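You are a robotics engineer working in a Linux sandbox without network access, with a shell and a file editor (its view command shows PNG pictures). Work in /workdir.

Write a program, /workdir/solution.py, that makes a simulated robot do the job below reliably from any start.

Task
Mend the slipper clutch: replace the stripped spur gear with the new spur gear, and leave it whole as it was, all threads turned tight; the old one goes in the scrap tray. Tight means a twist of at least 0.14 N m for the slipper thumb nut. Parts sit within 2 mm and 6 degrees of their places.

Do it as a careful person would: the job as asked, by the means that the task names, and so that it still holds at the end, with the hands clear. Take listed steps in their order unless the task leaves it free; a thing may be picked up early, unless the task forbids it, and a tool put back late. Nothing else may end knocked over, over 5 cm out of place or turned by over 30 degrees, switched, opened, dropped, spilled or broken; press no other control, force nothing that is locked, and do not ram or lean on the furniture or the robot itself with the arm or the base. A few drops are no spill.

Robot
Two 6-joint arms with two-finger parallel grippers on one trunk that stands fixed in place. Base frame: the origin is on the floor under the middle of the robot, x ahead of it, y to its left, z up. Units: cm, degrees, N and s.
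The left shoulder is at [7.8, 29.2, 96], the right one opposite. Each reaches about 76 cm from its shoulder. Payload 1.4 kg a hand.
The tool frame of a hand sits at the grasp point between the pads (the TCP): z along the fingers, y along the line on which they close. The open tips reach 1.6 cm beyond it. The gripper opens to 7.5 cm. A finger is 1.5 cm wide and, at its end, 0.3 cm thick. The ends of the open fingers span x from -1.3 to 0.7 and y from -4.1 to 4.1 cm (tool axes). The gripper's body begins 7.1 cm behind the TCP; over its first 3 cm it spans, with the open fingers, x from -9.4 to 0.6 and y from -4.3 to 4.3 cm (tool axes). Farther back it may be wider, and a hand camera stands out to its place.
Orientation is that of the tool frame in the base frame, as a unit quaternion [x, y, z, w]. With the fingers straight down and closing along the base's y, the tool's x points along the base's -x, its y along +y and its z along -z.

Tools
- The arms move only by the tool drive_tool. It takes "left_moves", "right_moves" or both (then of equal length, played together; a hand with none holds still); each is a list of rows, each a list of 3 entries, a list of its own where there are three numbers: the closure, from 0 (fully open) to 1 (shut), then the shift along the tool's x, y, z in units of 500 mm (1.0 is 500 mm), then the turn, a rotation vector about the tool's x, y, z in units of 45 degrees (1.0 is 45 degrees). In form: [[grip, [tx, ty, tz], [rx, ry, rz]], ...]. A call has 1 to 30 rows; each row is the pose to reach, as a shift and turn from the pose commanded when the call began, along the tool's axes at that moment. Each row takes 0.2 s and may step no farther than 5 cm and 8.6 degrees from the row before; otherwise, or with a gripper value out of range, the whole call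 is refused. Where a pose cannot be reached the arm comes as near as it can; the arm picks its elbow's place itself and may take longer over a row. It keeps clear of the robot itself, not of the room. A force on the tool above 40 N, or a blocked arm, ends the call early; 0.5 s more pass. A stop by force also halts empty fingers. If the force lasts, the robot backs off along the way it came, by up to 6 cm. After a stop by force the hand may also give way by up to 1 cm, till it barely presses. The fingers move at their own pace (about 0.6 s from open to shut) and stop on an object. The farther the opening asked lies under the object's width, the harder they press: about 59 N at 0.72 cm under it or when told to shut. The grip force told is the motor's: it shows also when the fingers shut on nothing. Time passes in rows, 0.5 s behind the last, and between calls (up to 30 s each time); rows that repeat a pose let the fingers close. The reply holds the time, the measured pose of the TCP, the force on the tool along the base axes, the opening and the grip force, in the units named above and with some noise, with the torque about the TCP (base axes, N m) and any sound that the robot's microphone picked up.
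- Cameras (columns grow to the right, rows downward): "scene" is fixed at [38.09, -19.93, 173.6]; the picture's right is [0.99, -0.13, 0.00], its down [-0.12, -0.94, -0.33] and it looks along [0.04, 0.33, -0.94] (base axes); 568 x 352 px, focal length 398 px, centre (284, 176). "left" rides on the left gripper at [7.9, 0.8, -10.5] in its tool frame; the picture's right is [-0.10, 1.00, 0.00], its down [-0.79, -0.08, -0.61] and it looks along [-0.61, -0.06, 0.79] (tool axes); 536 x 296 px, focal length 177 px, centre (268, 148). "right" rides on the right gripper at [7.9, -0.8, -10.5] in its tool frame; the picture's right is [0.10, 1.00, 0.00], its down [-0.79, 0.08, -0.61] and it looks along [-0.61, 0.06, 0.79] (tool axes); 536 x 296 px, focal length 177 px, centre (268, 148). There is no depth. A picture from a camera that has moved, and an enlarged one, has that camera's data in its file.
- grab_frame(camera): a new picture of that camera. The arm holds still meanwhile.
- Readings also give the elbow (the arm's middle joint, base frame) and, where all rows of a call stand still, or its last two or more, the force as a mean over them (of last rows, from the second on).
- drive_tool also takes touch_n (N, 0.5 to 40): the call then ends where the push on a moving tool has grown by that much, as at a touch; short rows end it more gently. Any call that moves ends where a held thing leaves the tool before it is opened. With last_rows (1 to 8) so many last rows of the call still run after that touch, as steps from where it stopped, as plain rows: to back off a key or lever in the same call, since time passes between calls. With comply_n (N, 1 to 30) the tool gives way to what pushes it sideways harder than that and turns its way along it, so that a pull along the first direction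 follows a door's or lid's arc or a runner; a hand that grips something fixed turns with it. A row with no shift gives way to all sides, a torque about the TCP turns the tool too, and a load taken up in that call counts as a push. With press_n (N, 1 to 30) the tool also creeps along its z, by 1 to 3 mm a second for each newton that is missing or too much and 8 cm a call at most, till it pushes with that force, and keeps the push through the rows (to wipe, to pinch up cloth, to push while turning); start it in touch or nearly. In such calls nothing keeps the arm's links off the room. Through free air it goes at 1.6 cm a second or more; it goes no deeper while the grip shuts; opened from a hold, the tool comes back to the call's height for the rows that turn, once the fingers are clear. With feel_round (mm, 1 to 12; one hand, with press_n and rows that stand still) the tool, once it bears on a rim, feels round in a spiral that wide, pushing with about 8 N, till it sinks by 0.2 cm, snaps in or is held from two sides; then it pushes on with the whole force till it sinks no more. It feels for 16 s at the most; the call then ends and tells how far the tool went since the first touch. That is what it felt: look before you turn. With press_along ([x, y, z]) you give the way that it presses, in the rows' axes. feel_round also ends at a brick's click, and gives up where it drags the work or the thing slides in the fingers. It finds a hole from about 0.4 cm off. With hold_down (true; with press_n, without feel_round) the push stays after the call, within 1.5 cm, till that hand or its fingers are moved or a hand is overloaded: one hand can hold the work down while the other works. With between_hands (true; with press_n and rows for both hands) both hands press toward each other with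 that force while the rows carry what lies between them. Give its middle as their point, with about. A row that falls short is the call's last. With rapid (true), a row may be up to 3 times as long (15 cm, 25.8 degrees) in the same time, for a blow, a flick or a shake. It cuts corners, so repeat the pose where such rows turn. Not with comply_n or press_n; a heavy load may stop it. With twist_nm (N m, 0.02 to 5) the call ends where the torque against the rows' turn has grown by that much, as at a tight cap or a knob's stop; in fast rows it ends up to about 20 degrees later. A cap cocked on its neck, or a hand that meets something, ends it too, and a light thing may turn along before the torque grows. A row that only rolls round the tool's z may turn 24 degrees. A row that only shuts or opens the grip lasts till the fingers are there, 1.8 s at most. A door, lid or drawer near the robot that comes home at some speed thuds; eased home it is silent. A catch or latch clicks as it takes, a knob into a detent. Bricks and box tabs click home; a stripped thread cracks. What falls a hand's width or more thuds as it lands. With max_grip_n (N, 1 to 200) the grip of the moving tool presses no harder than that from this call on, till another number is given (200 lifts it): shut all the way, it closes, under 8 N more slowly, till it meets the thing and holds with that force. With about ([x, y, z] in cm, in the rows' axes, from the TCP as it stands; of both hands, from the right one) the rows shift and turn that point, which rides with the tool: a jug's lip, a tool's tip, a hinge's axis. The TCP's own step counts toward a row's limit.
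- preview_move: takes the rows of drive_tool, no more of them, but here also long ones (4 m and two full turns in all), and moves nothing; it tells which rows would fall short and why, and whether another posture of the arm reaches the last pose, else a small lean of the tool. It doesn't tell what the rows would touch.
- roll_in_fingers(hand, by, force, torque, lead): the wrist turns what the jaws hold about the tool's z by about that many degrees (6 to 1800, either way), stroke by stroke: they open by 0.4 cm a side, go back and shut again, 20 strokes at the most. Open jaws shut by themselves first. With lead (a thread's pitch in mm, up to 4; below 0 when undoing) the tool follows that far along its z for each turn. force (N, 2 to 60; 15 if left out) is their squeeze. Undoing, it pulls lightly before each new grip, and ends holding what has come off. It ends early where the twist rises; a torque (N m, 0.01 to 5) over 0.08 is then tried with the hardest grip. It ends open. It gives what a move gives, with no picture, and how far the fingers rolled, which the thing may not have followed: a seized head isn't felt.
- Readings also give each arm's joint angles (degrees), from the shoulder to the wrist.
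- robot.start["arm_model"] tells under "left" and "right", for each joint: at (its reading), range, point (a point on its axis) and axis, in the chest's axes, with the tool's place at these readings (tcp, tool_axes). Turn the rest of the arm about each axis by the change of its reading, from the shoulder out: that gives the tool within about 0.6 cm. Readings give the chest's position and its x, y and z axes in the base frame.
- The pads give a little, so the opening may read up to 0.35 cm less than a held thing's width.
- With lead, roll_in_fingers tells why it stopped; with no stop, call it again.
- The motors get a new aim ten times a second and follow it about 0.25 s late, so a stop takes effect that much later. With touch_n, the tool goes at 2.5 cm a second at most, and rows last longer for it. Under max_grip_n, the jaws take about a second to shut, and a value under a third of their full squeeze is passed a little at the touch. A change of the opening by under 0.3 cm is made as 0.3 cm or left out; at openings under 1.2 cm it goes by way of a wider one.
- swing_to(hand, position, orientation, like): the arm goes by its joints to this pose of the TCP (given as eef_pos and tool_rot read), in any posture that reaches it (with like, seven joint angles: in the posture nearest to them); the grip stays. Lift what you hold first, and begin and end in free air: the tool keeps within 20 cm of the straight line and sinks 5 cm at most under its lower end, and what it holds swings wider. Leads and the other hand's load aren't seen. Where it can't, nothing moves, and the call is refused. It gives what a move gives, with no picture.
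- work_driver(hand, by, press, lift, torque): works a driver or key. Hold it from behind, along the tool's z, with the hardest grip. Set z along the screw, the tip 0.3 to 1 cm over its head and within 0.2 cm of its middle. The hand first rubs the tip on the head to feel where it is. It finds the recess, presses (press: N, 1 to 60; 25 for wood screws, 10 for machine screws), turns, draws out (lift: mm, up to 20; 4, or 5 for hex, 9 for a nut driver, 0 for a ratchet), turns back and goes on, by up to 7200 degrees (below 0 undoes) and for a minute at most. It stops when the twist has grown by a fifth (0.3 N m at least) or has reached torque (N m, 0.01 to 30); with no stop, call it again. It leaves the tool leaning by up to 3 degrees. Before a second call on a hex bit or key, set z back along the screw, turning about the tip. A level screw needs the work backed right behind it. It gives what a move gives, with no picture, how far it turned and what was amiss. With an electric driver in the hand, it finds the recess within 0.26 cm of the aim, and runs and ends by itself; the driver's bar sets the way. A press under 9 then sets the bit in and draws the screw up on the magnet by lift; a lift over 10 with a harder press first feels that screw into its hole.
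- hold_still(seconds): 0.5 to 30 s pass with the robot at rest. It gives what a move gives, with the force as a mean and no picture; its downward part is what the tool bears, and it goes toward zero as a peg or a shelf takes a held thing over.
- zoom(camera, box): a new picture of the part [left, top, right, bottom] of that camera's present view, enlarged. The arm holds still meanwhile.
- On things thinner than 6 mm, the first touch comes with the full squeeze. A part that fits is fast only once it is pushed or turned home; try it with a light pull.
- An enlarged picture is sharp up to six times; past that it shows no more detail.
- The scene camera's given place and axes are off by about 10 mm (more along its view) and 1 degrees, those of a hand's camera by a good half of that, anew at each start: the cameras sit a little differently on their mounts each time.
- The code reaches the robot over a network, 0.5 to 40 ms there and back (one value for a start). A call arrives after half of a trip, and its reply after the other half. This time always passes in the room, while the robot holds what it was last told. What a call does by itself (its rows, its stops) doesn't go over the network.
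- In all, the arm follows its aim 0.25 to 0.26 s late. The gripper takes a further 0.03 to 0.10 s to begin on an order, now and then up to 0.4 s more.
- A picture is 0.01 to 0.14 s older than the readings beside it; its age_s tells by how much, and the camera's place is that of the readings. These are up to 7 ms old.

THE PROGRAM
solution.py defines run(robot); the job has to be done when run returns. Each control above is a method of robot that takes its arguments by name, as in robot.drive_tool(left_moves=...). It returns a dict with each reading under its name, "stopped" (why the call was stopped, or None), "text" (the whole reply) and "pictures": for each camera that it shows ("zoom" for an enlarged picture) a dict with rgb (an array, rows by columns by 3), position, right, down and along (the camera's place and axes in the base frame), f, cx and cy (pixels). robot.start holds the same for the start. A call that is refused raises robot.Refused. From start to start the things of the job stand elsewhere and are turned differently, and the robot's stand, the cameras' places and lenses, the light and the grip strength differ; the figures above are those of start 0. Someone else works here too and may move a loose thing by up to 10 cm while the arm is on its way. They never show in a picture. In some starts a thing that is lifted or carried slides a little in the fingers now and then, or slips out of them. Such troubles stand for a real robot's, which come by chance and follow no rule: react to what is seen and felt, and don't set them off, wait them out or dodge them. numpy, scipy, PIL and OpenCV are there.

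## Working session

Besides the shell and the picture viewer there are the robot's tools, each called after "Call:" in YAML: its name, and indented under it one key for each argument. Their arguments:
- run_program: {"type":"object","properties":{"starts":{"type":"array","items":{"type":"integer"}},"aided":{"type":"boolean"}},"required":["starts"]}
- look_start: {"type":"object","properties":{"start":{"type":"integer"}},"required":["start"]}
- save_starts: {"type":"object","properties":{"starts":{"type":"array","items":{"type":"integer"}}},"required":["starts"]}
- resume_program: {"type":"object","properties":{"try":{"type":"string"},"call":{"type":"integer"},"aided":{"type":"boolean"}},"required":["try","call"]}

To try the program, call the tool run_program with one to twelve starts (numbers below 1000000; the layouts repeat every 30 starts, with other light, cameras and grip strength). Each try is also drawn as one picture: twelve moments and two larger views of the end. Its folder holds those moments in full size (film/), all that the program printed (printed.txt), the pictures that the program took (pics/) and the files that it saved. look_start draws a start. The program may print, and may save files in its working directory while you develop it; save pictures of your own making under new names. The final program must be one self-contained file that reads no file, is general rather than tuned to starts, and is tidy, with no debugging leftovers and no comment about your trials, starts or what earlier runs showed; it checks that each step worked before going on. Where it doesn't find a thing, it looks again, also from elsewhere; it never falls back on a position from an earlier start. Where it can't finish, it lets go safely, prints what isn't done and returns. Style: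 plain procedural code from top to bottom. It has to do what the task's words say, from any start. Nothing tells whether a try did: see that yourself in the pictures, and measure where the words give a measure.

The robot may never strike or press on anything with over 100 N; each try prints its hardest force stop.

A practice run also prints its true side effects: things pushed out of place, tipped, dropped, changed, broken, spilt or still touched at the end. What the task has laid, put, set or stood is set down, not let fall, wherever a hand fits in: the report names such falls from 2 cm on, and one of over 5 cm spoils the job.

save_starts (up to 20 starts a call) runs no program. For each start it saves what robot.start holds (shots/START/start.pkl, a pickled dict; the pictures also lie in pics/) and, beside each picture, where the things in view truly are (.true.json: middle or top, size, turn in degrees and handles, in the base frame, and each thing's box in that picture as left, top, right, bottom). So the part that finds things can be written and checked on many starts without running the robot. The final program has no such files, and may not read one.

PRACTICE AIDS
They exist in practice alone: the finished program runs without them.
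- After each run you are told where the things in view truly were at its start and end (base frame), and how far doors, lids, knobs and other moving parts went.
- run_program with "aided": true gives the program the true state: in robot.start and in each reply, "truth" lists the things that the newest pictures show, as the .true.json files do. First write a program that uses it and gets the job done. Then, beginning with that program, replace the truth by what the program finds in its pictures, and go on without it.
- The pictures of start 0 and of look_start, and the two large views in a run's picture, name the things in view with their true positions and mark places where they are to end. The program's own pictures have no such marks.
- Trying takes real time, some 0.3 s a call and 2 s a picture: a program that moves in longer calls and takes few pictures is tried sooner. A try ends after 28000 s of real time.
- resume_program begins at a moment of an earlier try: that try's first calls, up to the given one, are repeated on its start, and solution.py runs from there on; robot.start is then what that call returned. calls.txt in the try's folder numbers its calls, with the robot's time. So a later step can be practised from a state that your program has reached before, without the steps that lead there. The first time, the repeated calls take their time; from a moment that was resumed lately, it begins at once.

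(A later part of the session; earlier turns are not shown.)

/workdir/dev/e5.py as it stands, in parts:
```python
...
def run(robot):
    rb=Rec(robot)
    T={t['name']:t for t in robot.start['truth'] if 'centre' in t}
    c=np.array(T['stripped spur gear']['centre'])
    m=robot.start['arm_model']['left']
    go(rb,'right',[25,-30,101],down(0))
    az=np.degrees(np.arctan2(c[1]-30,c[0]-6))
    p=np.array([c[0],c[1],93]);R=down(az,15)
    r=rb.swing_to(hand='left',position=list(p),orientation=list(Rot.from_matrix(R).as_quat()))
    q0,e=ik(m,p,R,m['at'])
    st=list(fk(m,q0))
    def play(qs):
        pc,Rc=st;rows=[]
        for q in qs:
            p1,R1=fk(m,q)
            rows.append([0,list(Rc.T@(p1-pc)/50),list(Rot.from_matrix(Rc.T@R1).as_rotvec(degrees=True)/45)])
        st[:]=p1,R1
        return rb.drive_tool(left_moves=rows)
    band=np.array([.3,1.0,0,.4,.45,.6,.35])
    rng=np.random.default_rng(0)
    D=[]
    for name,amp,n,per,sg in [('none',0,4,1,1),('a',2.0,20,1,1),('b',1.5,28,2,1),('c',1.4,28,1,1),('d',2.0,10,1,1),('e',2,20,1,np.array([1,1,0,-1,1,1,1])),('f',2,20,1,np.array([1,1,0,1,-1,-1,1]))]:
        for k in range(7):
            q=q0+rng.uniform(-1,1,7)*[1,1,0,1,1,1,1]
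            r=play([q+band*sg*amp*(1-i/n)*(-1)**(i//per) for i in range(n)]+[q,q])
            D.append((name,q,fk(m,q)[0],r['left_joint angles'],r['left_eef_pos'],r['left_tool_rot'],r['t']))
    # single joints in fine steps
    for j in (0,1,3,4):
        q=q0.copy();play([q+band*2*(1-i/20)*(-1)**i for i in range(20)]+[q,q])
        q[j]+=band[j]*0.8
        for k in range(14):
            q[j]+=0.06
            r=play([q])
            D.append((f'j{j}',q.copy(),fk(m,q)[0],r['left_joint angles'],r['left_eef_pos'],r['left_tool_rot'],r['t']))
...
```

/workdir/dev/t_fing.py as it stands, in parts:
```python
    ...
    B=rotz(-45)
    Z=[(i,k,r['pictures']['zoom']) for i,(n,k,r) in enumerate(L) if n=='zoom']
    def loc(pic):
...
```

View /workdir/pics/m.png

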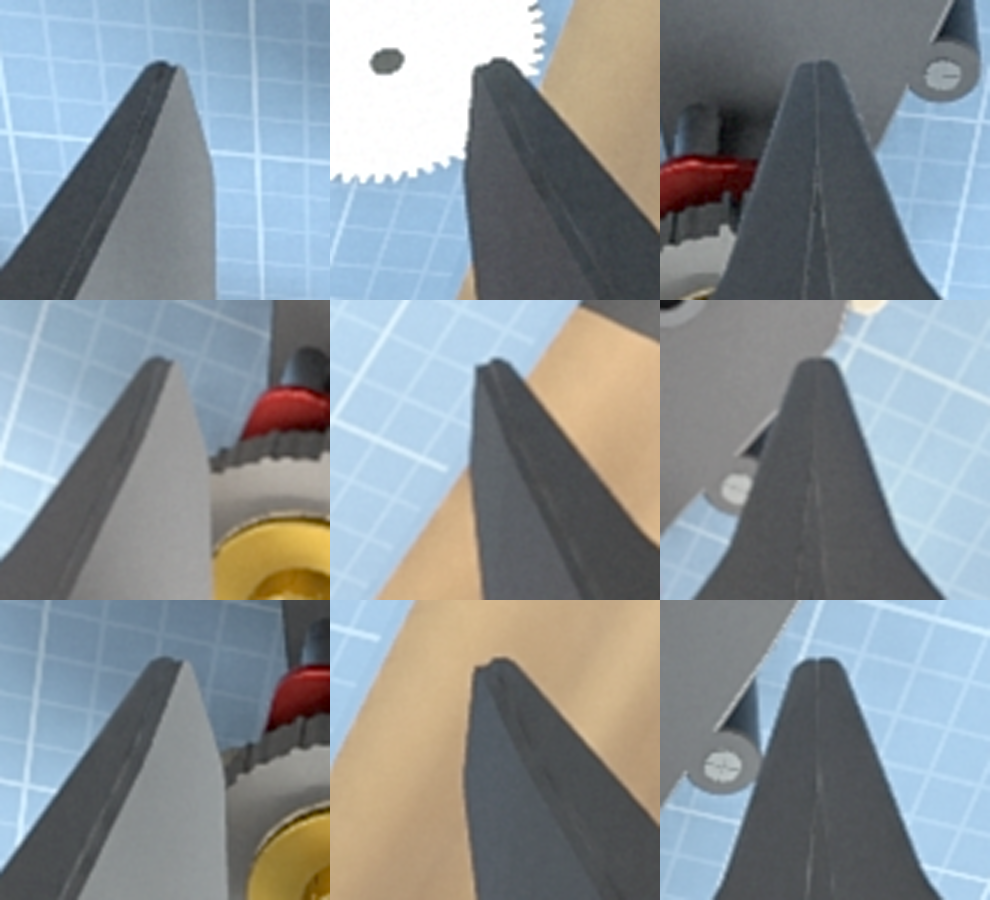

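```bash
cd /workdir; mkdir -p src; cat > src/a_geom.py <<'EOF'
# ---------------------------------------------------------------- geometry

def turn(vector):
    """Rotation matrix of a rotation vector (radians)."""
    return cv2.Rodrigues(np.asarray(vector, float))[0]


def turn_vector(matrix):
    return Rotation.from_matrix(matrix).as_rotvec()


def yaw_matrix(degrees):
    return turn([0, 0, np.radians(degrees)])


def frame(position=(0, 0, 0), rotation=np.eye(3)):
    pose = np.eye(4)
    pose[:3, :3] = rotation
    pose[:3, 3] = position
    return pose


def carry(pose, points):
    """Points of a frame, seen from the frame in which its pose is given."""
    return np.asarray(points, float) @ pose[:3, :3].T + pose[:3, 3]


def nudged(pose, step):
    """A pose shifted by step[:3] and turned about its own origin by step[3:]."""
    return frame(pose[:3, 3] + step[:3], turn(step[3:]) @ pose[:3, :3])


def gap(goal, pose):
    """The step that leads from pose to goal."""
    return np.r_[goal[:3, 3] - pose[:3, 3], turn_vector(goal[:3, :3] @ pose[:3, :3].T)]


def wrap(value, period):
    return (value + period / 2) % period - period / 2


def unit(vectors):
    return vectors / (np.linalg.norm(vectors, axis=-1, keepdims=True) + 1e-12)


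def bearing(vector):
    return np.degrees(np.arctan2(vector[1], vector[0]))


EOF
cat > src/c_vision.py <<'EOF'
# ---------------------------------------------------------------- pictures

def make_view(picture):
    """A picture with its lens data and the camera pose that the motors claim."""
    axes = np.array([picture["right"], picture["down"], picture["along"]], float).T
    u, _, vt = np.linalg.svd(axes)
    rgb = np.asarray(picture["rgb"])[..., :3]
    return {"rgb": rgb, "f": picture["f"], "centre": np.array([picture["cx"], picture["cy"]], float),
            "claimed": frame(picture["position"], u @ vt),
            "soft": cv2.GaussianBlur(16 * np.sqrt(rgb.astype(np.float32) + 6), (0, 0), 0.8)}


def project(view, points, camera=None):
    local = carry(inv(view["pose"] if camera is None else camera), points)
    return view["centre"] + view["f"] * local[..., :2] / np.maximum(local[..., 2:], 0.1)


def on_level(view, pixels, height):
    """Where the rays through these pixels meet the level plane at this height."""
    flat = (np.asarray(pixels, float) - view["centre"]) / view["f"]
    rays = np.concatenate([flat, np.ones_like(flat[..., :1])], -1) @ view["pose"][:3, :3].T
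    eye = view["pose"][:3, 3]
    return eye + rays * (height - eye[2]) / np.minimum(rays[..., 2:], -1e-3)


def sample(image, pixels):
    """Image values at a two-dimensional array of pixel places."""
    grid = (pixels - 0.5).astype(np.float32)
    return cv2.remap(image, grid[..., 0], grid[..., 1], cv2.INTER_LINEAR, borderMode=cv2.BORDER_REPLICATE)


def in_picture(view, pixels, margin=2):
    rows, columns = view["rgb"].shape[:2]
    return np.all((pixels > margin) & (pixels < np.array([columns, rows]) - margin), -1)


def colour_mask(view, name):
    smooth = cv2.GaussianBlur(view["rgb"].astype(np.float32), (0, 0), 1.0) + 1
    r, g, b = smooth[..., 0], smooth[..., 1], smooth[..., 2]
    if name == "mat":
        return (b > 1.08 * r) & (g > 1.04 * r) & (r > 0.36 * b) & (g > 0.6 * b) & (b > 0.93 * g) & (b > 35)
    if name == "blue":
        return (r < 0.42 * b) & (g < 0.68 * b) & (b > 40)
    if name == "gold":
        return (b < 0.42 * r) & (g > 0.55 * r) & (g < 1.02 * r) & (r > 45)
    if name == "green":
        return (g > 1.35 * r) & (g > 1.15 * b) & (g > 25)
    if name == "red":
        return (g < 0.52 * r) & (b < 0.58 * r) & (r > 50)
    low, high = smooth.min(-1), smooth.max(-1)
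    level = np.median(g[colour_mask(view, "mat")]) if colour_mask(view, "mat").any() else 160.0
    if name == "white":
        return (low > 0.8 * high) & (low > min(0.95 * level, 205)) & (r > 0.88 * b)
    return (low > 0.62 * high) & (high < 0.8 * level)


# ---------------------------------------------------------------- camera pose from the mat's grid

def grid_line_points(view):
    """Rays to the middles of the bright lines on the mat, their directions and their strengths."""
    rgb = view["rgb"]
    light = np.log(rgb[..., 0].astype(np.float32) * 0.6 + rgb[..., 1].astype(np.float32) * 0.4 + 8)
    gx, gy, xx, xy, yy = [ndimage.gaussian_filter(light, 1.2, order=order)
                          for order in ((0, 1), (1, 0), (0, 2), (1, 1), (2, 0))]
    root = np.sqrt((xx - yy) ** 2 / 4 + xy ** 2)
    across, along = (xx + yy) / 2 - root, (xx + yy) / 2 + root
    angle = 0.5 * np.arctan2(2 * xy, xx - yy) + np.pi / 2
    shift = -(gx * np.cos(angle) + gy * np.sin(angle)) / np.minimum(across, -1e-6)
    du, dv = shift * np.cos(angle), shift * np.sin(angle)
    good = (across < -0.003) & (np.abs(along) < -0.45 * across) & (np.abs(du) < 0.55) & (np.abs(dv) < 0.55)
    good &= ndimage.binary_erosion(colour_mask(view, "mat"), iterations=3)
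    weight = np.maximum(-across, 0) ** 2
    angle = 0.5 * np.arctan2(ndimage.gaussian_filter(weight * np.sin(2 * angle), 1.5),
                             ndimage.gaussian_filter(weight * np.cos(2 * angle), 1.5))[good]
    v, u = np.nonzero(good)
    flat = (np.c_[u + 0.5 + du[good], v + 0.5 + dv[good]] - view["centre"]) / view["f"]
    return np.c_[flat, np.ones(len(u))], np.c_[-np.sin(angle), np.cos(angle), np.zeros(len(u))], -across[good]


def line_bearings(rays, directions, rotation):
    normals = np.cross(rays, directions) @ rotation.T
    return np.arctan2(normals[:, 0], -normals[:, 1])


def square_up(rays, directions, rotation):
    """Turn the camera until the lines run along the mat's axes."""
    for spread in np.radians([8, 8, 5, 5, 3, 3, 2, 2, 2]):
        angles = line_bearings(rays, directions, rotation)
        error = wrap(angles, np.pi / 2)
        slope = np.array([wrap(line_bearings(rays, directions, turn(1e-4 * axis) @ rotation) - angles, np.pi) / 1e-4
                          for axis in np.eye(3)]).T
        weight = 1 / (1 + (error / spread) ** 2) ** 2 / (1 + 0.3 * np.sum(slope ** 2, 1))
        normal = slope.T @ (slope * weight[:, None]) + 1e-3 * np.eye(3)
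        rotation = turn(-np.linalg.solve(normal, slope.T @ (weight * error))) @ rotation
    return rotation


def grid_pose(view, guess, height_doubt=1.5):
    """Camera pose in the mat frame from the 1 cm and 5 cm lines, or None if too few are seen."""
    rays, directions, strength = grid_line_points(view)
    steep = (unit(rays) @ guess[:3, :3].T)[:, 2] < -0.33
    if steep.sum() < 300:
        return None
    rays, directions, strength = rays[steep], directions[steep], strength[steep]
    rotation = square_up(rays, directions, guess[:3, :3])
    angles = line_bearings(rays, directions, rotation)
    straight = np.abs(wrap(angles, np.pi / 2)) < np.radians(7)
    rays, strength = rays[straight], strength[straight]
    family = (np.abs(wrap(angles[straight], np.pi)) < np.pi / 4).astype(int)
    if min(family.sum(), (1 - family).sum()) < 100:
        return None
    each = np.arange(len(rays))
    world = rays @ rotation.T
    spots = world[:, :2] / -world[:, 2:]
    spread = np.sum((spots - np.median(spots, 0)) ** 2, 1)
    weight = np.exp(-spread * guess[2, 3] ** 2 / 98)
    heights = guess[2, 3] + np.arange(-height_doubt, height_doubt, 0.03)
    waves = [np.exp(2j * np.pi * np.outer(heights, spots[family == k, k])) @ weight[family == k] for k in (0, 1)]
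    best = np.argmax(np.abs(waves[0]) + np.abs(waves[1]))
    place = np.r_[[-np.angle(wave[best]) / (2 * np.pi) for wave in waves], heights[best]]
    for width, span in ((0.15, 7), (0.12, 10), (0.08, 15), (0.05, 30), (0.03, 50), (0.03, 50), (0.02, 50), (0.02, 50)):
        world = rays @ rotation.T
        spots = world[:, :2] / -world[:, 2:]
        cross = spots[each, family]
        error = wrap(place[family] + place[2] * cross, 1.0)
        slope = np.zeros((len(rays), 6))
        slope[each, family] = 1
        slope[:, 2] = cross
        for k in range(3):
            moved = np.cross(np.eye(3)[k], world)
            slope[:, 3 + k] = place[2] * (moved[each, family] + cross * moved[:, 2]) / -world[:, 2]
        weight = np.exp(-spread * place[2] ** 2 / (2 * span ** 2)) / (1 + (error / width) ** 2) ** 2
        weight /= 1 + np.sum(spots ** 2, 1)
        normal = slope.T @ (slope * weight[:, None]) + 1e-6 * np.eye(6)
        step = -np.linalg.solve(normal, slope.T @ (weight * error))
        place, rotation = place + step[:3], turn(step[3:]) @ rotation
    fits = np.abs(error) < 0.08
    if fits.mean() < 0.65 or 0.03 * np.sqrt(np.diag(inv(normal))[:3].max()) > 0.06:
        return None
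    number = np.round(place[family] + place[2] * cross).astype(int) % 5
    for k in (0, 1):
        bold = np.array([strength[fits & (family == k) & (number == j)].sum()
                         / (np.sum(fits & (family == k) & (number == j)) + 20) for j in range(5)])
        clear = np.sort(bold)[-1] > 1.4 * np.sort(bold)[-2]
        place[k] = guess[k, 3] + wrap(place[k] - np.argmax(bold) - guess[k, 3], 5 if clear else 1)
    return frame(place, rotation)


# ---------------------------------------------------------------- fitting outlines to edges

def outline_pixels(view, outline, camera=None):
    """Pixels and unit normals of an outline given as points and tangents."""
    points, tangents = outline
    pixels = project(view, points, camera)
    along = unit(project(view, points + 0.01 * tangents, camera) - pixels)
    return pixels, np.c_[-along[:, 1], along[:, 0]]


def edge_offsets(view, pixels, normals, reach):
    """For each pixel, how far along its normal the nearest strong edge lies, and its strength."""
    steps = np.arange(-reach - 1, reach + 1.01, 0.5)
    strip = sample(view["soft"], pixels[:, None] + steps[None, :, None] * normals[:, None])
    slope = np.linalg.norm(strip[:, 2:] - strip[:, :-2], axis=2) / np.sqrt(3)
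    steps = steps[1:-1]
    peaks = (slope[:, 1:-1] >= slope[:, :-2]) & (slope[:, 1:-1] >= slope[:, 2:])
    liking = peaks * np.sqrt(slope[:, 1:-1]) * np.exp(-0.5 * (steps[1:-1] / reach) ** 2)
    best, each = np.argmax(liking, 1) + 1, np.arange(len(pixels))
    before, top, after = slope[each, best - 1], slope[each, best], slope[each, best + 1]
    fine = np.clip(0.5 * (before - after) / np.minimum(before - 2 * top + after, -1e-6), -0.5, 0.5)
    return steps[best] + 0.5 * fine, top * peaks.any(1) * in_picture(view, pixels)


def edge_map(view, pixels, normals, reach):
    """How well an outline lies on edges, for every shift of up to reach pixels."""
    pad = reach + 1
    gx, gy = [np.pad(cv2.Sobel(view["soft"], cv2.CV_32F, *order) / 8, ((pad, pad), (pad, pad), (0, 0)))
              for order in ((1, 0), (0, 1))]
    xx, xy, yy = (gx * gx).mean(2), (gx * gy).mean(2), (gy * gy).mean(2)
    score = np.zeros((2 * reach + 1, 2 * reach + 1), np.float32)
    seen = in_picture(view, pixels, 0)
    for (u, v), (a, b) in zip(pixels[seen].astype(int), normals[seen]):
        cut = np.s_[v + 1:v + 2 * reach + 2, u + 1:u + 2 * reach + 2]
        across = a * a * xx[cut] + 2 * a * b * xy[cut] + b * b * yy[cut]
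        total = xx[cut] + yy[cut]
        score += (across / (total + 1e-3)) ** 4 * total / (total + 12)
    return score / len(pixels)


def best_shift(score):
    score = cv2.GaussianBlur(score, (0, 0), 1.0)
    v, u = np.unravel_index(np.argmax(score), score.shape)
    return np.array([u, v], float) - len(score) // 2, float(score[v, u])


def fit_outline(views, draw, start, doubt, reaches=(5, 3, 2, 2, 1.5), centre=None):
    """Adjust numbers until draw(view, numbers), pixels and normals, lies on edges in all views.

    Returns the numbers and the share of the outline that found its edge.
    """
    numbers, doubt = np.array(start, float), np.asarray(doubt, float)
    centre = numbers.copy() if centre is None else centre
    for reach in reaches:
        slopes, offsets, strengths = [], [], []
        for view in views:
            pixels, normals = draw(view, numbers)
            offset, strength = edge_offsets(view, pixels, normals, reach)
            slopes.append(np.array([np.sum((draw(view, numbers + 1e-4 * axis)[0] - pixels) * normals, 1) / 1e-4
                                    for axis in np.eye(len(numbers))]).T)
            offsets.append(offset)
            strengths.append(strength)
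        slope, offset, strength = np.vstack(slopes), np.concatenate(offsets), np.concatenate(strengths)
        step = np.zeros(len(numbers))
        for width in (reach, reach / 2, reach / 3):
            weight = strength ** 2 / (strength ** 2 + 36) / (1 + ((offset - slope @ step) / width) ** 2) ** 2
            step = np.linalg.solve(slope.T @ (slope * weight[:, None]) + np.diag(doubt ** -2.0),
                                   slope.T @ (weight * offset) + (centre - numbers) / doubt ** 2)
        numbers += step
    return numbers, float(np.mean((strength > 3) & (np.abs(offset - slope @ step) < 0.9)))


EOF
cat > src/_head.py <<'EOF'
import cv2
import numpy as np
from numpy.linalg import inv, norm
from scipy import ndimage
from scipy.spatial.transform import Rotation

EOF
cat > dev/lib.py <<'EOF'
import glob,pickle,sys,os
_src=''.join(open(f).read() for f in ['/workdir/src/_head.py']+sorted(glob.glob('/workdir/src/[a-z]_*.py')))
exec(compile(_src,'allsrc','exec'))
np.set_printoptions(precision=3,suppress=True,linewidth=220)
def load(run): return pickle.load(open(f'/workdir/runs/{run}/log.pkl','rb'))
def overlay(view,pix,col=(255,0,255),sc=1,im=None):
    if im is None: im=cv2.resize(view['rgb'],None,fx=sc,fy=sc,interpolation=cv2.INTER_CUBIC)
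    for u,v in pix: cv2.circle(im,(int(u*sc*16-8),int(v*sc*16-8)),12,col,-1,cv2.LINE_AA,4)
    return im
def tile(ims,cols,out='/workdir/pics/m.png'):
    h=max(i.shape[0] for i in ims);w=max(i.shape[1] for i in ims)
    M=np.zeros((h*((len(ims)+cols-1)//cols),w*cols,3),np.uint8)
    for k,i in enumerate(ims): M[(k//cols)*h:(k//cols)*h+i.shape[0],(k%cols)*w:(k%cols)*w+i.shape[1]]=i
    cv2.imwrite(out,M[...,::-1])
EOF
cat > dev/t_tip.py <<'EOF'
exec(open('dev/lib.py').read())
def seg(a,b,n):
    a,b=np.array(a,float),np.array(b,float)
    return a+np.linspace(0,1,n)[:,None]*(b-a),np.tile(unit(b-a),(n,1))
def finger(s,w,k):
    a,b,c,d,e=k;y=w/2
    parts=[seg([.62,y+a,1.4],[.62,y+a+b,0.0],24),seg([.6,y+.07,1.57],[.6,y+.15,1.57],6)]
    if w>1: parts+=[seg([.35,y,c],[-.35,y,c],10),seg([d,y,1.3],[e,y,0.5],12)]
    return [np.vstack([p[i] for p in parts])*[1,s,1] for i in (0,1)]
k=np.array([.27,.42,1.6,-.75,-1.3])
data=[]
for s in (2,13,18,25,29,3):
    L=load(f'011_start{s}')
    Z=[make_view(r['pictures']['zoom']) for n,_,r in L if n=='zoom'][1:]
    last=[r for n,_,r in L if n=='drive_tool'][-1]
    tool=frame(last['left_eef_pos'],Rotation.from_quat(last['left_tool_rot']).as_matrix())
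    eye=inv(tool)@Z[1]['claimed'];Z[0]['w']=7.5;Z[1]['w']=0
    tips=[]
    for sg in (-1,1):
        px,n=outline_pixels(Z[0],finger(sg,7.5,k),eye)
        sh,sc=best_shift(edge_map(Z[0],px,n,70));tips.append(project(Z[0],np.array([.6,sg*3.86,1.57]),eye)+sh)
    from scipy.optimize import least_squares
    x=least_squares(lambda x:np.r_[(project(Z[0],np.array([[.6,-3.86,1.57],[.6,3.86,1.57]]),nudged(eye,x))-tips).ravel(),x[:3]/1,x[3:]/0.012],np.zeros(6)).x
    data.append([s,Z,eye,x])
def pix(v,eye,x,k):
    o=[finger(sg,v['w'],k) for sg in (-1,1)]
    return outline_pixels(v,[np.vstack([o[0][i],o[1][i]]) for i in (0,1)],nudged(eye,x))
views=[]
for i,d in enumerate(data):
    for v in d[1]: v['i']=i;views.append(v)
def draw(v,n): return pix(v,data[v['i']][2],n[5+6*v['i']:11+6*v['i']],n[:5])
n0=np.r_[k,np.concatenate([d[3] for d in data])];c=np.r_[k,np.zeros(36)]
n,sh=fit_outline(views,draw,n0,np.r_[[1]*5,[1,1,1,.012,.012,.012]*6],(8,8,5,5,3,3,2,2),c)
print(n[:5],sh);print(n[5:].reshape(-1,6)*[1,1,1,57,57,57])
ims=[]
for v in views:
    p=draw(v,n)[0];h=len(p)//2
    im=overlay(v,p,sc=3)
    for c in ([p[26],p[h+26]] if v['w'] else [p[26]]):
        u,vv=(c*3).astype(int);ims.append(im[vv-30:vv+200,u-140:u+140])
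tile(ims,6)
EOF
python3 dev/t_tip.py
```

```text
[ 0.188  0.249  1.875 -1.218 -1.93 ] 0.9634146341463414
[[ 0.365 -0.279 -0.034 -0.644  0.133 -1.05 ]
 [-0.595 -0.356  0.751 -0.313 -0.372 -0.09 ]
 [-0.244 -0.141  0.268  0.419  0.033 -0.018]
 [-0.467 -0.495  0.977  0.44   0.238  0.016]
 [-0.383 -0.107  1.171 -0.254  0.349 -0.475]
 [ 0.275  0.051 -1.119 -0.349 -0.468 -0.38 ]]
```

View /workdir/pics/m.png

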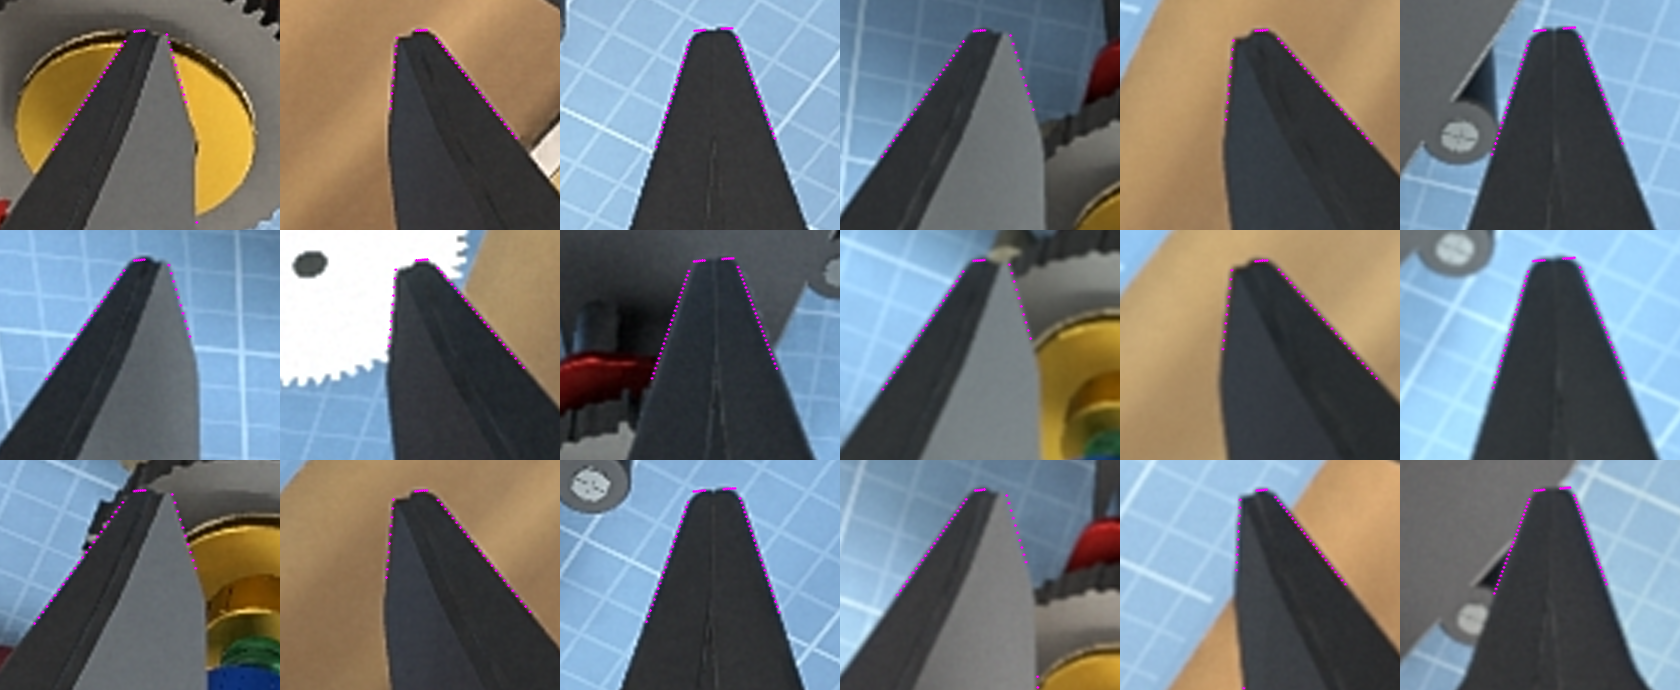

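```bash
cd /workdir; python3 - <<'EOF'
s=open('dev/t_tip.py').read()
s=s.replace("parts+=[seg([.35,y,c],[-.35,y,c],10),seg([d,y,1.3],[e,y,0.5],12)]","parts+=[seg([.35,y+c,1.6],[-.35,y+c,1.6],10)]").replace("k=np.array([.27,.42,1.6,-.75,-1.3])","k=np.array([.19,.25,-.05,0,0])")
s=s[:s.index('ims=[]')]+'''
k=n[:5];ims=[]
for run in ['008_start0','008_start3']:
    L=load(run)
    T={t['name']:t for t in L[0][2]['truth'] if 'centre' in t}
    M=frame(T['repair board']['centre'][:2]+[76.6],yaw_matrix(-45))
    Z=[(i,make_view(r['pictures']['zoom'])) for i,(nn,_,r) in enumerate(L) if nn=='zoom']
    v=Z[1][1];last=L[Z[0][0]-1][2];v['w']=last['left_gripper_width']
    tool=frame(last['left_eef_pos'],Rotation.from_quat(last['left_tool_rot']).as_matrix())
    eye=inv(tool)@v['claimed'];tips=[]
    for sg in (-1,1):
        px,nn=outline_pixels(v,finger(sg,7.5,k),eye)
        sh,sc=best_shift(edge_map(v,px,nn,70));tips.append(project(v,np.array([.6,sg*3.86,1.57]),eye)+sh)
    x=least_squares(lambda x:np.r_[(project(v,np.array([[.6,-3.86,1.57],[.6,3.86,1.57]]),nudged(eye,x))-tips).ravel(),x[:3]/1,x[3:]/0.012],np.zeros(6)).x
    x,sh=fit_outline([v],lambda v,x:pix(v,eye,x,k),x,[1,1,1,.012,.012,.012],centre=np.zeros(6));print(x*[1,1,1,57,57,57],sh)
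    eye=nudged(eye,x)
    for a in (7,13):
        CL=grid_pose(Z[a][1],inv(M)@Z[a][1]['claimed'],3);CR=grid_pose(Z[a+1][1],inv(M)@Z[a+1][1]['claimed'],3)
        if CR is None: print('none');continue
        TT=CL@inv(eye);z=Z[a+2][1]
        X,Zz=np.meshgrid(np.arange(-2,2,0.01),np.arange(-1,3,0.01))
        im=sample(z['rgb'],project(z,carry(TT,np.stack([X,np.full_like(X,-3.85),Zz],-1)),CR))
        im=(255*(im/255.)**0.6).astype(np.uint8)
        for kk in (150,200,262): cv2.line(im,(kk,0),(kk,400),(255,0,0),1)
        for kk in (100,260): cv2.line(im,(0,kk),(400,kk),(255,0,0),1)
        ims.append(im)
tile(ims,4)
'''
exec(s)
EOF
```

```text
[ 0.186  0.251 -0.087  0.     0.   ] 0.9726190476190476
[[ 0.381 -0.217 -0.008 -0.388  0.031 -0.952]
 [-0.593 -0.302  0.755 -0.066 -0.389 -0.022]
 [-0.238 -0.068  0.289  0.734 -0.022  0.084]
 [-0.458 -0.479  0.975  0.525  0.203  0.022]
 [-0.413 -0.015  1.139  0.146  0.54  -0.301]
 [ 0.275  0.151 -1.069  0.053 -0.54  -0.252]]
[-0.477 -0.376  0.417 -0.192 -0.021  0.437] 0.975
none
[ 0.286  0.094 -1.075 -0.333 -0.608 -0.023] 0.8625
```

View /workdir/pics/m.png

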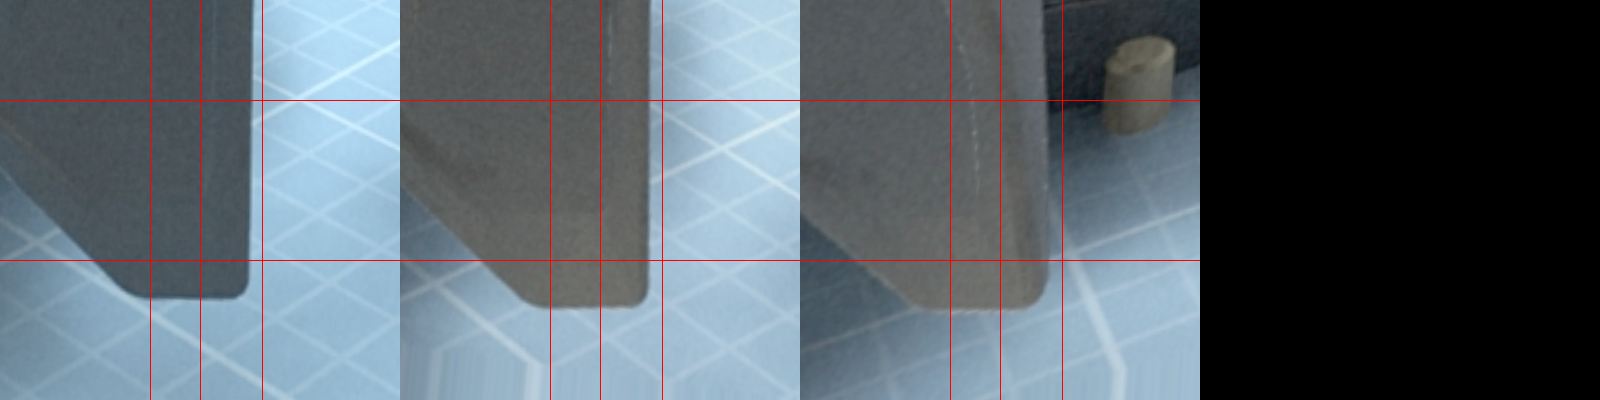

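```bash
cd /workdir; ls; ls dev src runs; cat src/_head.py src/a_geom.py src/c_vision.py
```

```text
dev
mont.py
pics
runs
shots
solution.py
src
start0
dev:
base.py
e1.py
e2.py
e3.py
e4.py
e5.py
e6.py
g.pkl
grid.py
kin.py
kin_part.py
lib.py
showlog.py
t5.py
t_err.py
t_fing.py
t_grid.py
t_stair.py
t_tip.py

runs:
003_start8
004_start0
005_start0
005_start29
005_start3
006_start10
007_start0
007_start3
008_start0
008_start3
009_start0
009_start4
010_start4
011_start13
011_start18
011_start2
011_start25
011_start29
011_start3

src:
_head.py
a_geom.py
c_vision.py
import cv2
import numpy as np
from numpy.linalg import inv, norm
from scipy import ndimage
from scipy.spatial.transform import Rotation

# ---------------------------------------------------------------- geometry

def turn(vector):
    """Rotation matrix of a rotation vector (radians)."""
    return cv2.Rodrigues(np.asarray(vector, float))[0]


def turn_vector(matrix):
    return Rotation.from_matrix(matrix).as_rotvec()


def yaw_matrix(degrees):
    return turn([0, 0, np.radians(degrees)])


def frame(position=(0, 0, 0), rotation=np.eye(3)):
    pose = np.eye(4)
    pose[:3, :3] = rotation
    pose[:3, 3] = position
    return pose


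def carry(pose, points):
    """Points of a frame, seen from the frame in which its pose is given."""
    return np.asarray(points, float) @ pose[:3, :3].T + pose[:3, 3]


def nudged(pose, step):
    """A pose shifted by step[:3] and turned about its own origin by step[3:]."""
    return frame(pose[:3, 3] + step[:3], turn(step[3:]) @ pose[:3, :3])


def gap(goal, pose):
    """The step that leads from pose to goal."""
    return np.r_[goal[:3, 3] - pose[:3, 3], turn_vector(goal[:3, :3] @ pose[:3, :3].T)]


def wrap(value, period):
    return (value + period / 2) % period - period / 2


def unit(vectors):
    return vectors / (np.linalg.norm(vectors, axis=-1, keepdims=True) + 1e-12)


def bearing(vector):
    return np.degrees(np.arctan2(vector[1], vector[0]))


# ---------------------------------------------------------------- pictures

def make_view(picture):
    """A picture with its lens data and the camera pose that the motors claim."""
    axes = np.array([picture["right"], picture["down"], picture["along"]], float).T
    u, _, vt = np.linalg.svd(axes)
    rgb = np.asarray(picture["rgb"])[..., :3]
    return {"rgb": rgb, "f": picture["f"], "centre": np.array([picture["cx"], picture["cy"]], float),
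            "claimed": frame(picture["position"], u @ vt),
            "soft": cv2.GaussianBlur(16 * np.sqrt(rgb.astype(np.float32) + 6), (0, 0), 0.8)}


def project(view, points, camera=None):
    local = carry(inv(view["pose"] if camera is None else camera), points)
    return view["centre"] + view["f"] * local[..., :2] / np.maximum(local[..., 2:], 0.1)


def on_level(view, pixels, height):
    """Where the rays through these pixels meet the level plane at this height."""
    flat = (np.asarray(pixels, float) - view["centre"]) / view["f"]
    rays = np.concatenate([flat, np.ones_like(flat[..., :1])], -1) @ view["pose"][:3, :3].T
    eye = view["pose"][:3, 3]
    return eye + rays * (height - eye[2]) / np.minimum(rays[..., 2:], -1e-3)


def sample(image, pixels):
    """Image values at a two-dimensional array of pixel places."""
    grid = (pixels - 0.5).astype(np.float32)
    return cv2.remap(image, grid[..., 0], grid[..., 1], cv2.INTER_LINEAR, borderMode=cv2.BORDER_REPLICATE)


def in_picture(view, pixels, margin=2):
    rows, columns = view["rgb"].shape[:2]
    return np.all((pixels > margin) & (pixels < np.array([columns, rows]) - margin), -1)


def colour_mask(view, name):
    smooth = cv2.GaussianBlur(view["rgb"].astype(np.float32), (0, 0), 1.0) + 1
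    r, g, b = smooth[..., 0], smooth[..., 1], smooth[..., 2]
    if name == "mat":
        return (b > 1.08 * r) & (g > 1.04 * r) & (r > 0.36 * b) & (g > 0.6 * b) & (b > 0.93 * g) & (b > 35)
    if name == "blue":
        return (r < 0.42 * b) & (g < 0.68 * b) & (b > 40)
    if name == "gold":
        return (b < 0.42 * r) & (g > 0.55 * r) & (g < 1.02 * r) & (r > 45)
    if name == "green":
        return (g > 1.35 * r) & (g > 1.15 * b) & (g > 25)
    if name == "red":
        return (g < 0.52 * r) & (b < 0.58 * r) & (r > 50)
    low, high = smooth.min(-1), smooth.max(-1)
    level = np.median(g[colour_mask(view, "mat")]) if colour_mask(view, "mat").any() else 160.0
    if name == "white":
        return (low > 0.8 * high) & (low > min(0.95 * level, 205)) & (r > 0.88 * b)
    return (low > 0.62 * high) & (high < 0.8 * level)


# ---------------------------------------------------------------- camera pose from the mat's grid

def grid_line_points(view):
    """Rays to the middles of the bright lines on the mat, their directions and their strengths."""
    rgb = view["rgb"]
    light = np.log(rgb[..., 0].astype(np.float32) * 0.6 + rgb[..., 1].astype(np.float32) * 0.4 + 8)
    gx, gy, xx, xy, yy = [ndimage.gaussian_filter(light, 1.2, order=order)
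                          for order in ((0, 1), (1, 0), (0, 2), (1, 1), (2, 0))]
    root = np.sqrt((xx - yy) ** 2 / 4 + xy ** 2)
    across, along = (xx + yy) / 2 - root, (xx + yy) / 2 + root
    angle = 0.5 * np.arctan2(2 * xy, xx - yy) + np.pi / 2
    shift = -(gx * np.cos(angle) + gy * np.sin(angle)) / np.minimum(across, -1e-6)
    du, dv = shift * np.cos(angle), shift * np.sin(angle)
    good = (across < -0.003) & (np.abs(along) < -0.45 * across) & (np.abs(du) < 0.55) & (np.abs(dv) < 0.55)
    good &= ndimage.binary_erosion(colour_mask(view, "mat"), iterations=3)
    weight = np.maximum(-across, 0) ** 2
    angle = 0.5 * np.arctan2(ndimage.gaussian_filter(weight * np.sin(2 * angle), 1.5),
                             ndimage.gaussian_filter(weight * np.cos(2 * angle), 1.5))[good]
    v, u = np.nonzero(good)
    flat = (np.c_[u + 0.5 + du[good], v + 0.5 + dv[good]] - view["centre"]) / view["f"]
    return np.c_[flat, np.ones(len(u))], np.c_[-np.sin(angle), np.cos(angle), np.zeros(len(u))], -across[good]


def line_bearings(rays, directions, rotation):
    normals = np.cross(rays, directions) @ rotation.T
    return np.arctan2(normals[:, 0], -normals[:, 1])


def square_up(rays, directions, rotation):
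    """Turn the camera until the lines run along the mat's axes."""
    for spread in np.radians([8, 8, 5, 5, 3, 3, 2, 2, 2]):
        angles = line_bearings(rays, directions, rotation)
        error = wrap(angles, np.pi / 2)
        slope = np.array([wrap(line_bearings(rays, directions, turn(1e-4 * axis) @ rotation) - angles, np.pi) / 1e-4
                          for axis in np.eye(3)]).T
        weight = 1 / (1 + (error / spread) ** 2) ** 2 / (1 + 0.3 * np.sum(slope ** 2, 1))
        normal = slope.T @ (slope * weight[:, None]) + 1e-3 * np.eye(3)
        rotation = turn(-np.linalg.solve(normal, slope.T @ (weight * error))) @ rotation
    return rotation


def grid_pose(view, guess, height_doubt=1.5):
    """Camera pose in the mat frame from the 1 cm and 5 cm lines, or None if too few are seen."""
    rays, directions, strength = grid_line_points(view)
    steep = (unit(rays) @ guess[:3, :3].T)[:, 2] < -0.33
    if steep.sum() < 300:
        return None
    rays, directions, strength = rays[steep], directions[steep], strength[steep]
    rotation = square_up(rays, directions, guess[:3, :3])
    angles = line_bearings(rays, directions, rotation)
    straight = np.abs(wrap(angles, np.pi / 2)) < np.radians(7)
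    rays, strength = rays[straight], strength[straight]
    family = (np.abs(wrap(angles[straight], np.pi)) < np.pi / 4).astype(int)
    if min(family.sum(), (1 - family).sum()) < 100:
        return None
    each = np.arange(len(rays))
    world = rays @ rotation.T
    spots = world[:, :2] / -world[:, 2:]
    spread = np.sum((spots - np.median(spots, 0)) ** 2, 1)
    weight = np.exp(-spread * guess[2, 3] ** 2 / 98)
    heights = guess[2, 3] + np.arange(-height_doubt, height_doubt, 0.03)
    waves = [np.exp(2j * np.pi * np.outer(heights, spots[family == k, k])) @ weight[family == k] for k in (0, 1)]
    best = np.argmax(np.abs(waves[0]) + np.abs(waves[1]))
    place = np.r_[[-np.angle(wave[best]) / (2 * np.pi) for wave in waves], heights[best]]
    for width, span in ((0.15, 7), (0.12, 10), (0.08, 15), (0.05, 30), (0.03, 50), (0.03, 50), (0.02, 50), (0.02, 50)):
        world = rays @ rotation.T
        spots = world[:, :2] / -world[:, 2:]
        cross = spots[each, family]
        error = wrap(place[family] + place[2] * cross, 1.0)
        slope = np.zeros((len(rays), 6))
        slope[each, family] = 1
        slope[:, 2] = cross
        for k in range(3):
            moved = np.cross(np.eye(3)[k], world)
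            slope[:, 3 + k] = place[2] * (moved[each, family] + cross * moved[:, 2]) / -world[:, 2]
        weight = np.exp(-spread * place[2] ** 2 / (2 * span ** 2)) / (1 + (error / width) ** 2) ** 2
        weight /= 1 + np.sum(spots ** 2, 1)
        normal = slope.T @ (slope * weight[:, None]) + 1e-6 * np.eye(6)
        step = -np.linalg.solve(normal, slope.T @ (weight * error))
        place, rotation = place + step[:3], turn(step[3:]) @ rotation
    fits = np.abs(error) < 0.08
    if fits.mean() < 0.65 or 0.03 * np.sqrt(np.diag(inv(normal))[:3].max()) > 0.06:
        return None
    number = np.round(place[family] + place[2] * cross).astype(int) % 5
    for k in (0, 1):
        bold = np.array([strength[fits & (family == k) & (number == j)].sum()
                         / (np.sum(fits & (family == k) & (number == j)) + 20) for j in range(5)])
        clear = np.sort(bold)[-1] > 1.4 * np.sort(bold)[-2]
        place[k] = guess[k, 3] + wrap(place[k] - np.argmax(bold) - guess[k, 3], 5 if clear else 1)
    return frame(place, rotation)


# ---------------------------------------------------------------- fitting outlines to edges

def outline_pixels(view, outline, camera=None):
    """Pixels and unit normals of an outline given as points and tangents."""
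    points, tangents = outline
    pixels = project(view, points, camera)
    along = unit(project(view, points + 0.01 * tangents, camera) - pixels)
    return pixels, np.c_[-along[:, 1], along[:, 0]]


def edge_offsets(view, pixels, normals, reach):
    """For each pixel, how far along its normal the nearest strong edge lies, and its strength."""
    steps = np.arange(-reach - 1, reach + 1.01, 0.5)
    strip = sample(view["soft"], pixels[:, None] + steps[None, :, None] * normals[:, None])
    slope = np.linalg.norm(strip[:, 2:] - strip[:, :-2], axis=2) / np.sqrt(3)
    steps = steps[1:-1]
    peaks = (slope[:, 1:-1] >= slope[:, :-2]) & (slope[:, 1:-1] >= slope[:, 2:])
    liking = peaks * np.sqrt(slope[:, 1:-1]) * np.exp(-0.5 * (steps[1:-1] / reach) ** 2)
    best, each = np.argmax(liking, 1) + 1, np.arange(len(pixels))
    before, top, after = slope[each, best - 1], slope[each, best], slope[each, best + 1]
    fine = np.clip(0.5 * (before - after) / np.minimum(before - 2 * top + after, -1e-6), -0.5, 0.5)
    return steps[best] + 0.5 * fine, top * peaks.any(1) * in_picture(view, pixels)


def edge_map(view, pixels, normals, reach):
    """How well an outline lies on edges, for every shift of up to reach pixels."""
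    pad = reach + 1
    gx, gy = [np.pad(cv2.Sobel(view["soft"], cv2.CV_32F, *order) / 8, ((pad, pad), (pad, pad), (0, 0)))
              for order in ((1, 0), (0, 1))]
    xx, xy, yy = (gx * gx).mean(2), (gx * gy).mean(2), (gy * gy).mean(2)
    score = np.zeros((2 * reach + 1, 2 * reach + 1), np.float32)
    seen = in_picture(view, pixels, 0)
    for (u, v), (a, b) in zip(pixels[seen].astype(int), normals[seen]):
        cut = np.s_[v + 1:v + 2 * reach + 2, u + 1:u + 2 * reach + 2]
        across = a * a * xx[cut] + 2 * a * b * xy[cut] + b * b * yy[cut]
        total = xx[cut] + yy[cut]
        score += (across / (total + 1e-3)) ** 4 * total / (total + 12)
    return score / len(pixels)


def best_shift(score):
    score = cv2.GaussianBlur(score, (0, 0), 1.0)
    v, u = np.unravel_index(np.argmax(score), score.shape)
    return np.array([u, v], float) - len(score) // 2, float(score[v, u])


def fit_outline(views, draw, start, doubt, reaches=(5, 3, 2, 2, 1.5), centre=None):
    """Adjust numbers until draw(view, numbers), pixels and normals, lies on edges in all views.

    Returns the numbers and the share of the outline that found its edge.
    """
    numbers, doubt = np.array(start, float), np.asarray(doubt, float)
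    centre = numbers.copy() if centre is None else centre
    for reach in reaches:
        slopes, offsets, strengths = [], [], []
        for view in views:
            pixels, normals = draw(view, numbers)
            offset, strength = edge_offsets(view, pixels, normals, reach)
            slopes.append(np.array([np.sum((draw(view, numbers + 1e-4 * axis)[0] - pixels) * normals, 1) / 1e-4
                                    for axis in np.eye(len(numbers))]).T)
            offsets.append(offset)
            strengths.append(strength)
        slope, offset, strength = np.vstack(slopes), np.concatenate(offsets), np.concatenate(strengths)
        step = np.zeros(len(numbers))
        for width in (reach, reach / 2, reach / 3):
            weight = strength ** 2 / (strength ** 2 + 36) / (1 + ((offset - slope @ step) / width) ** 2) ** 2
            step = np.linalg.solve(slope.T @ (slope * weight[:, None]) + np.diag(doubt ** -2.0),
                                   slope.T @ (weight * offset) + (centre - numbers) / doubt ** 2)
        numbers += step
    return numbers, float(np.mean((strength > 3) & (np.abs(offset - slope @ step) < 0.9)))
```

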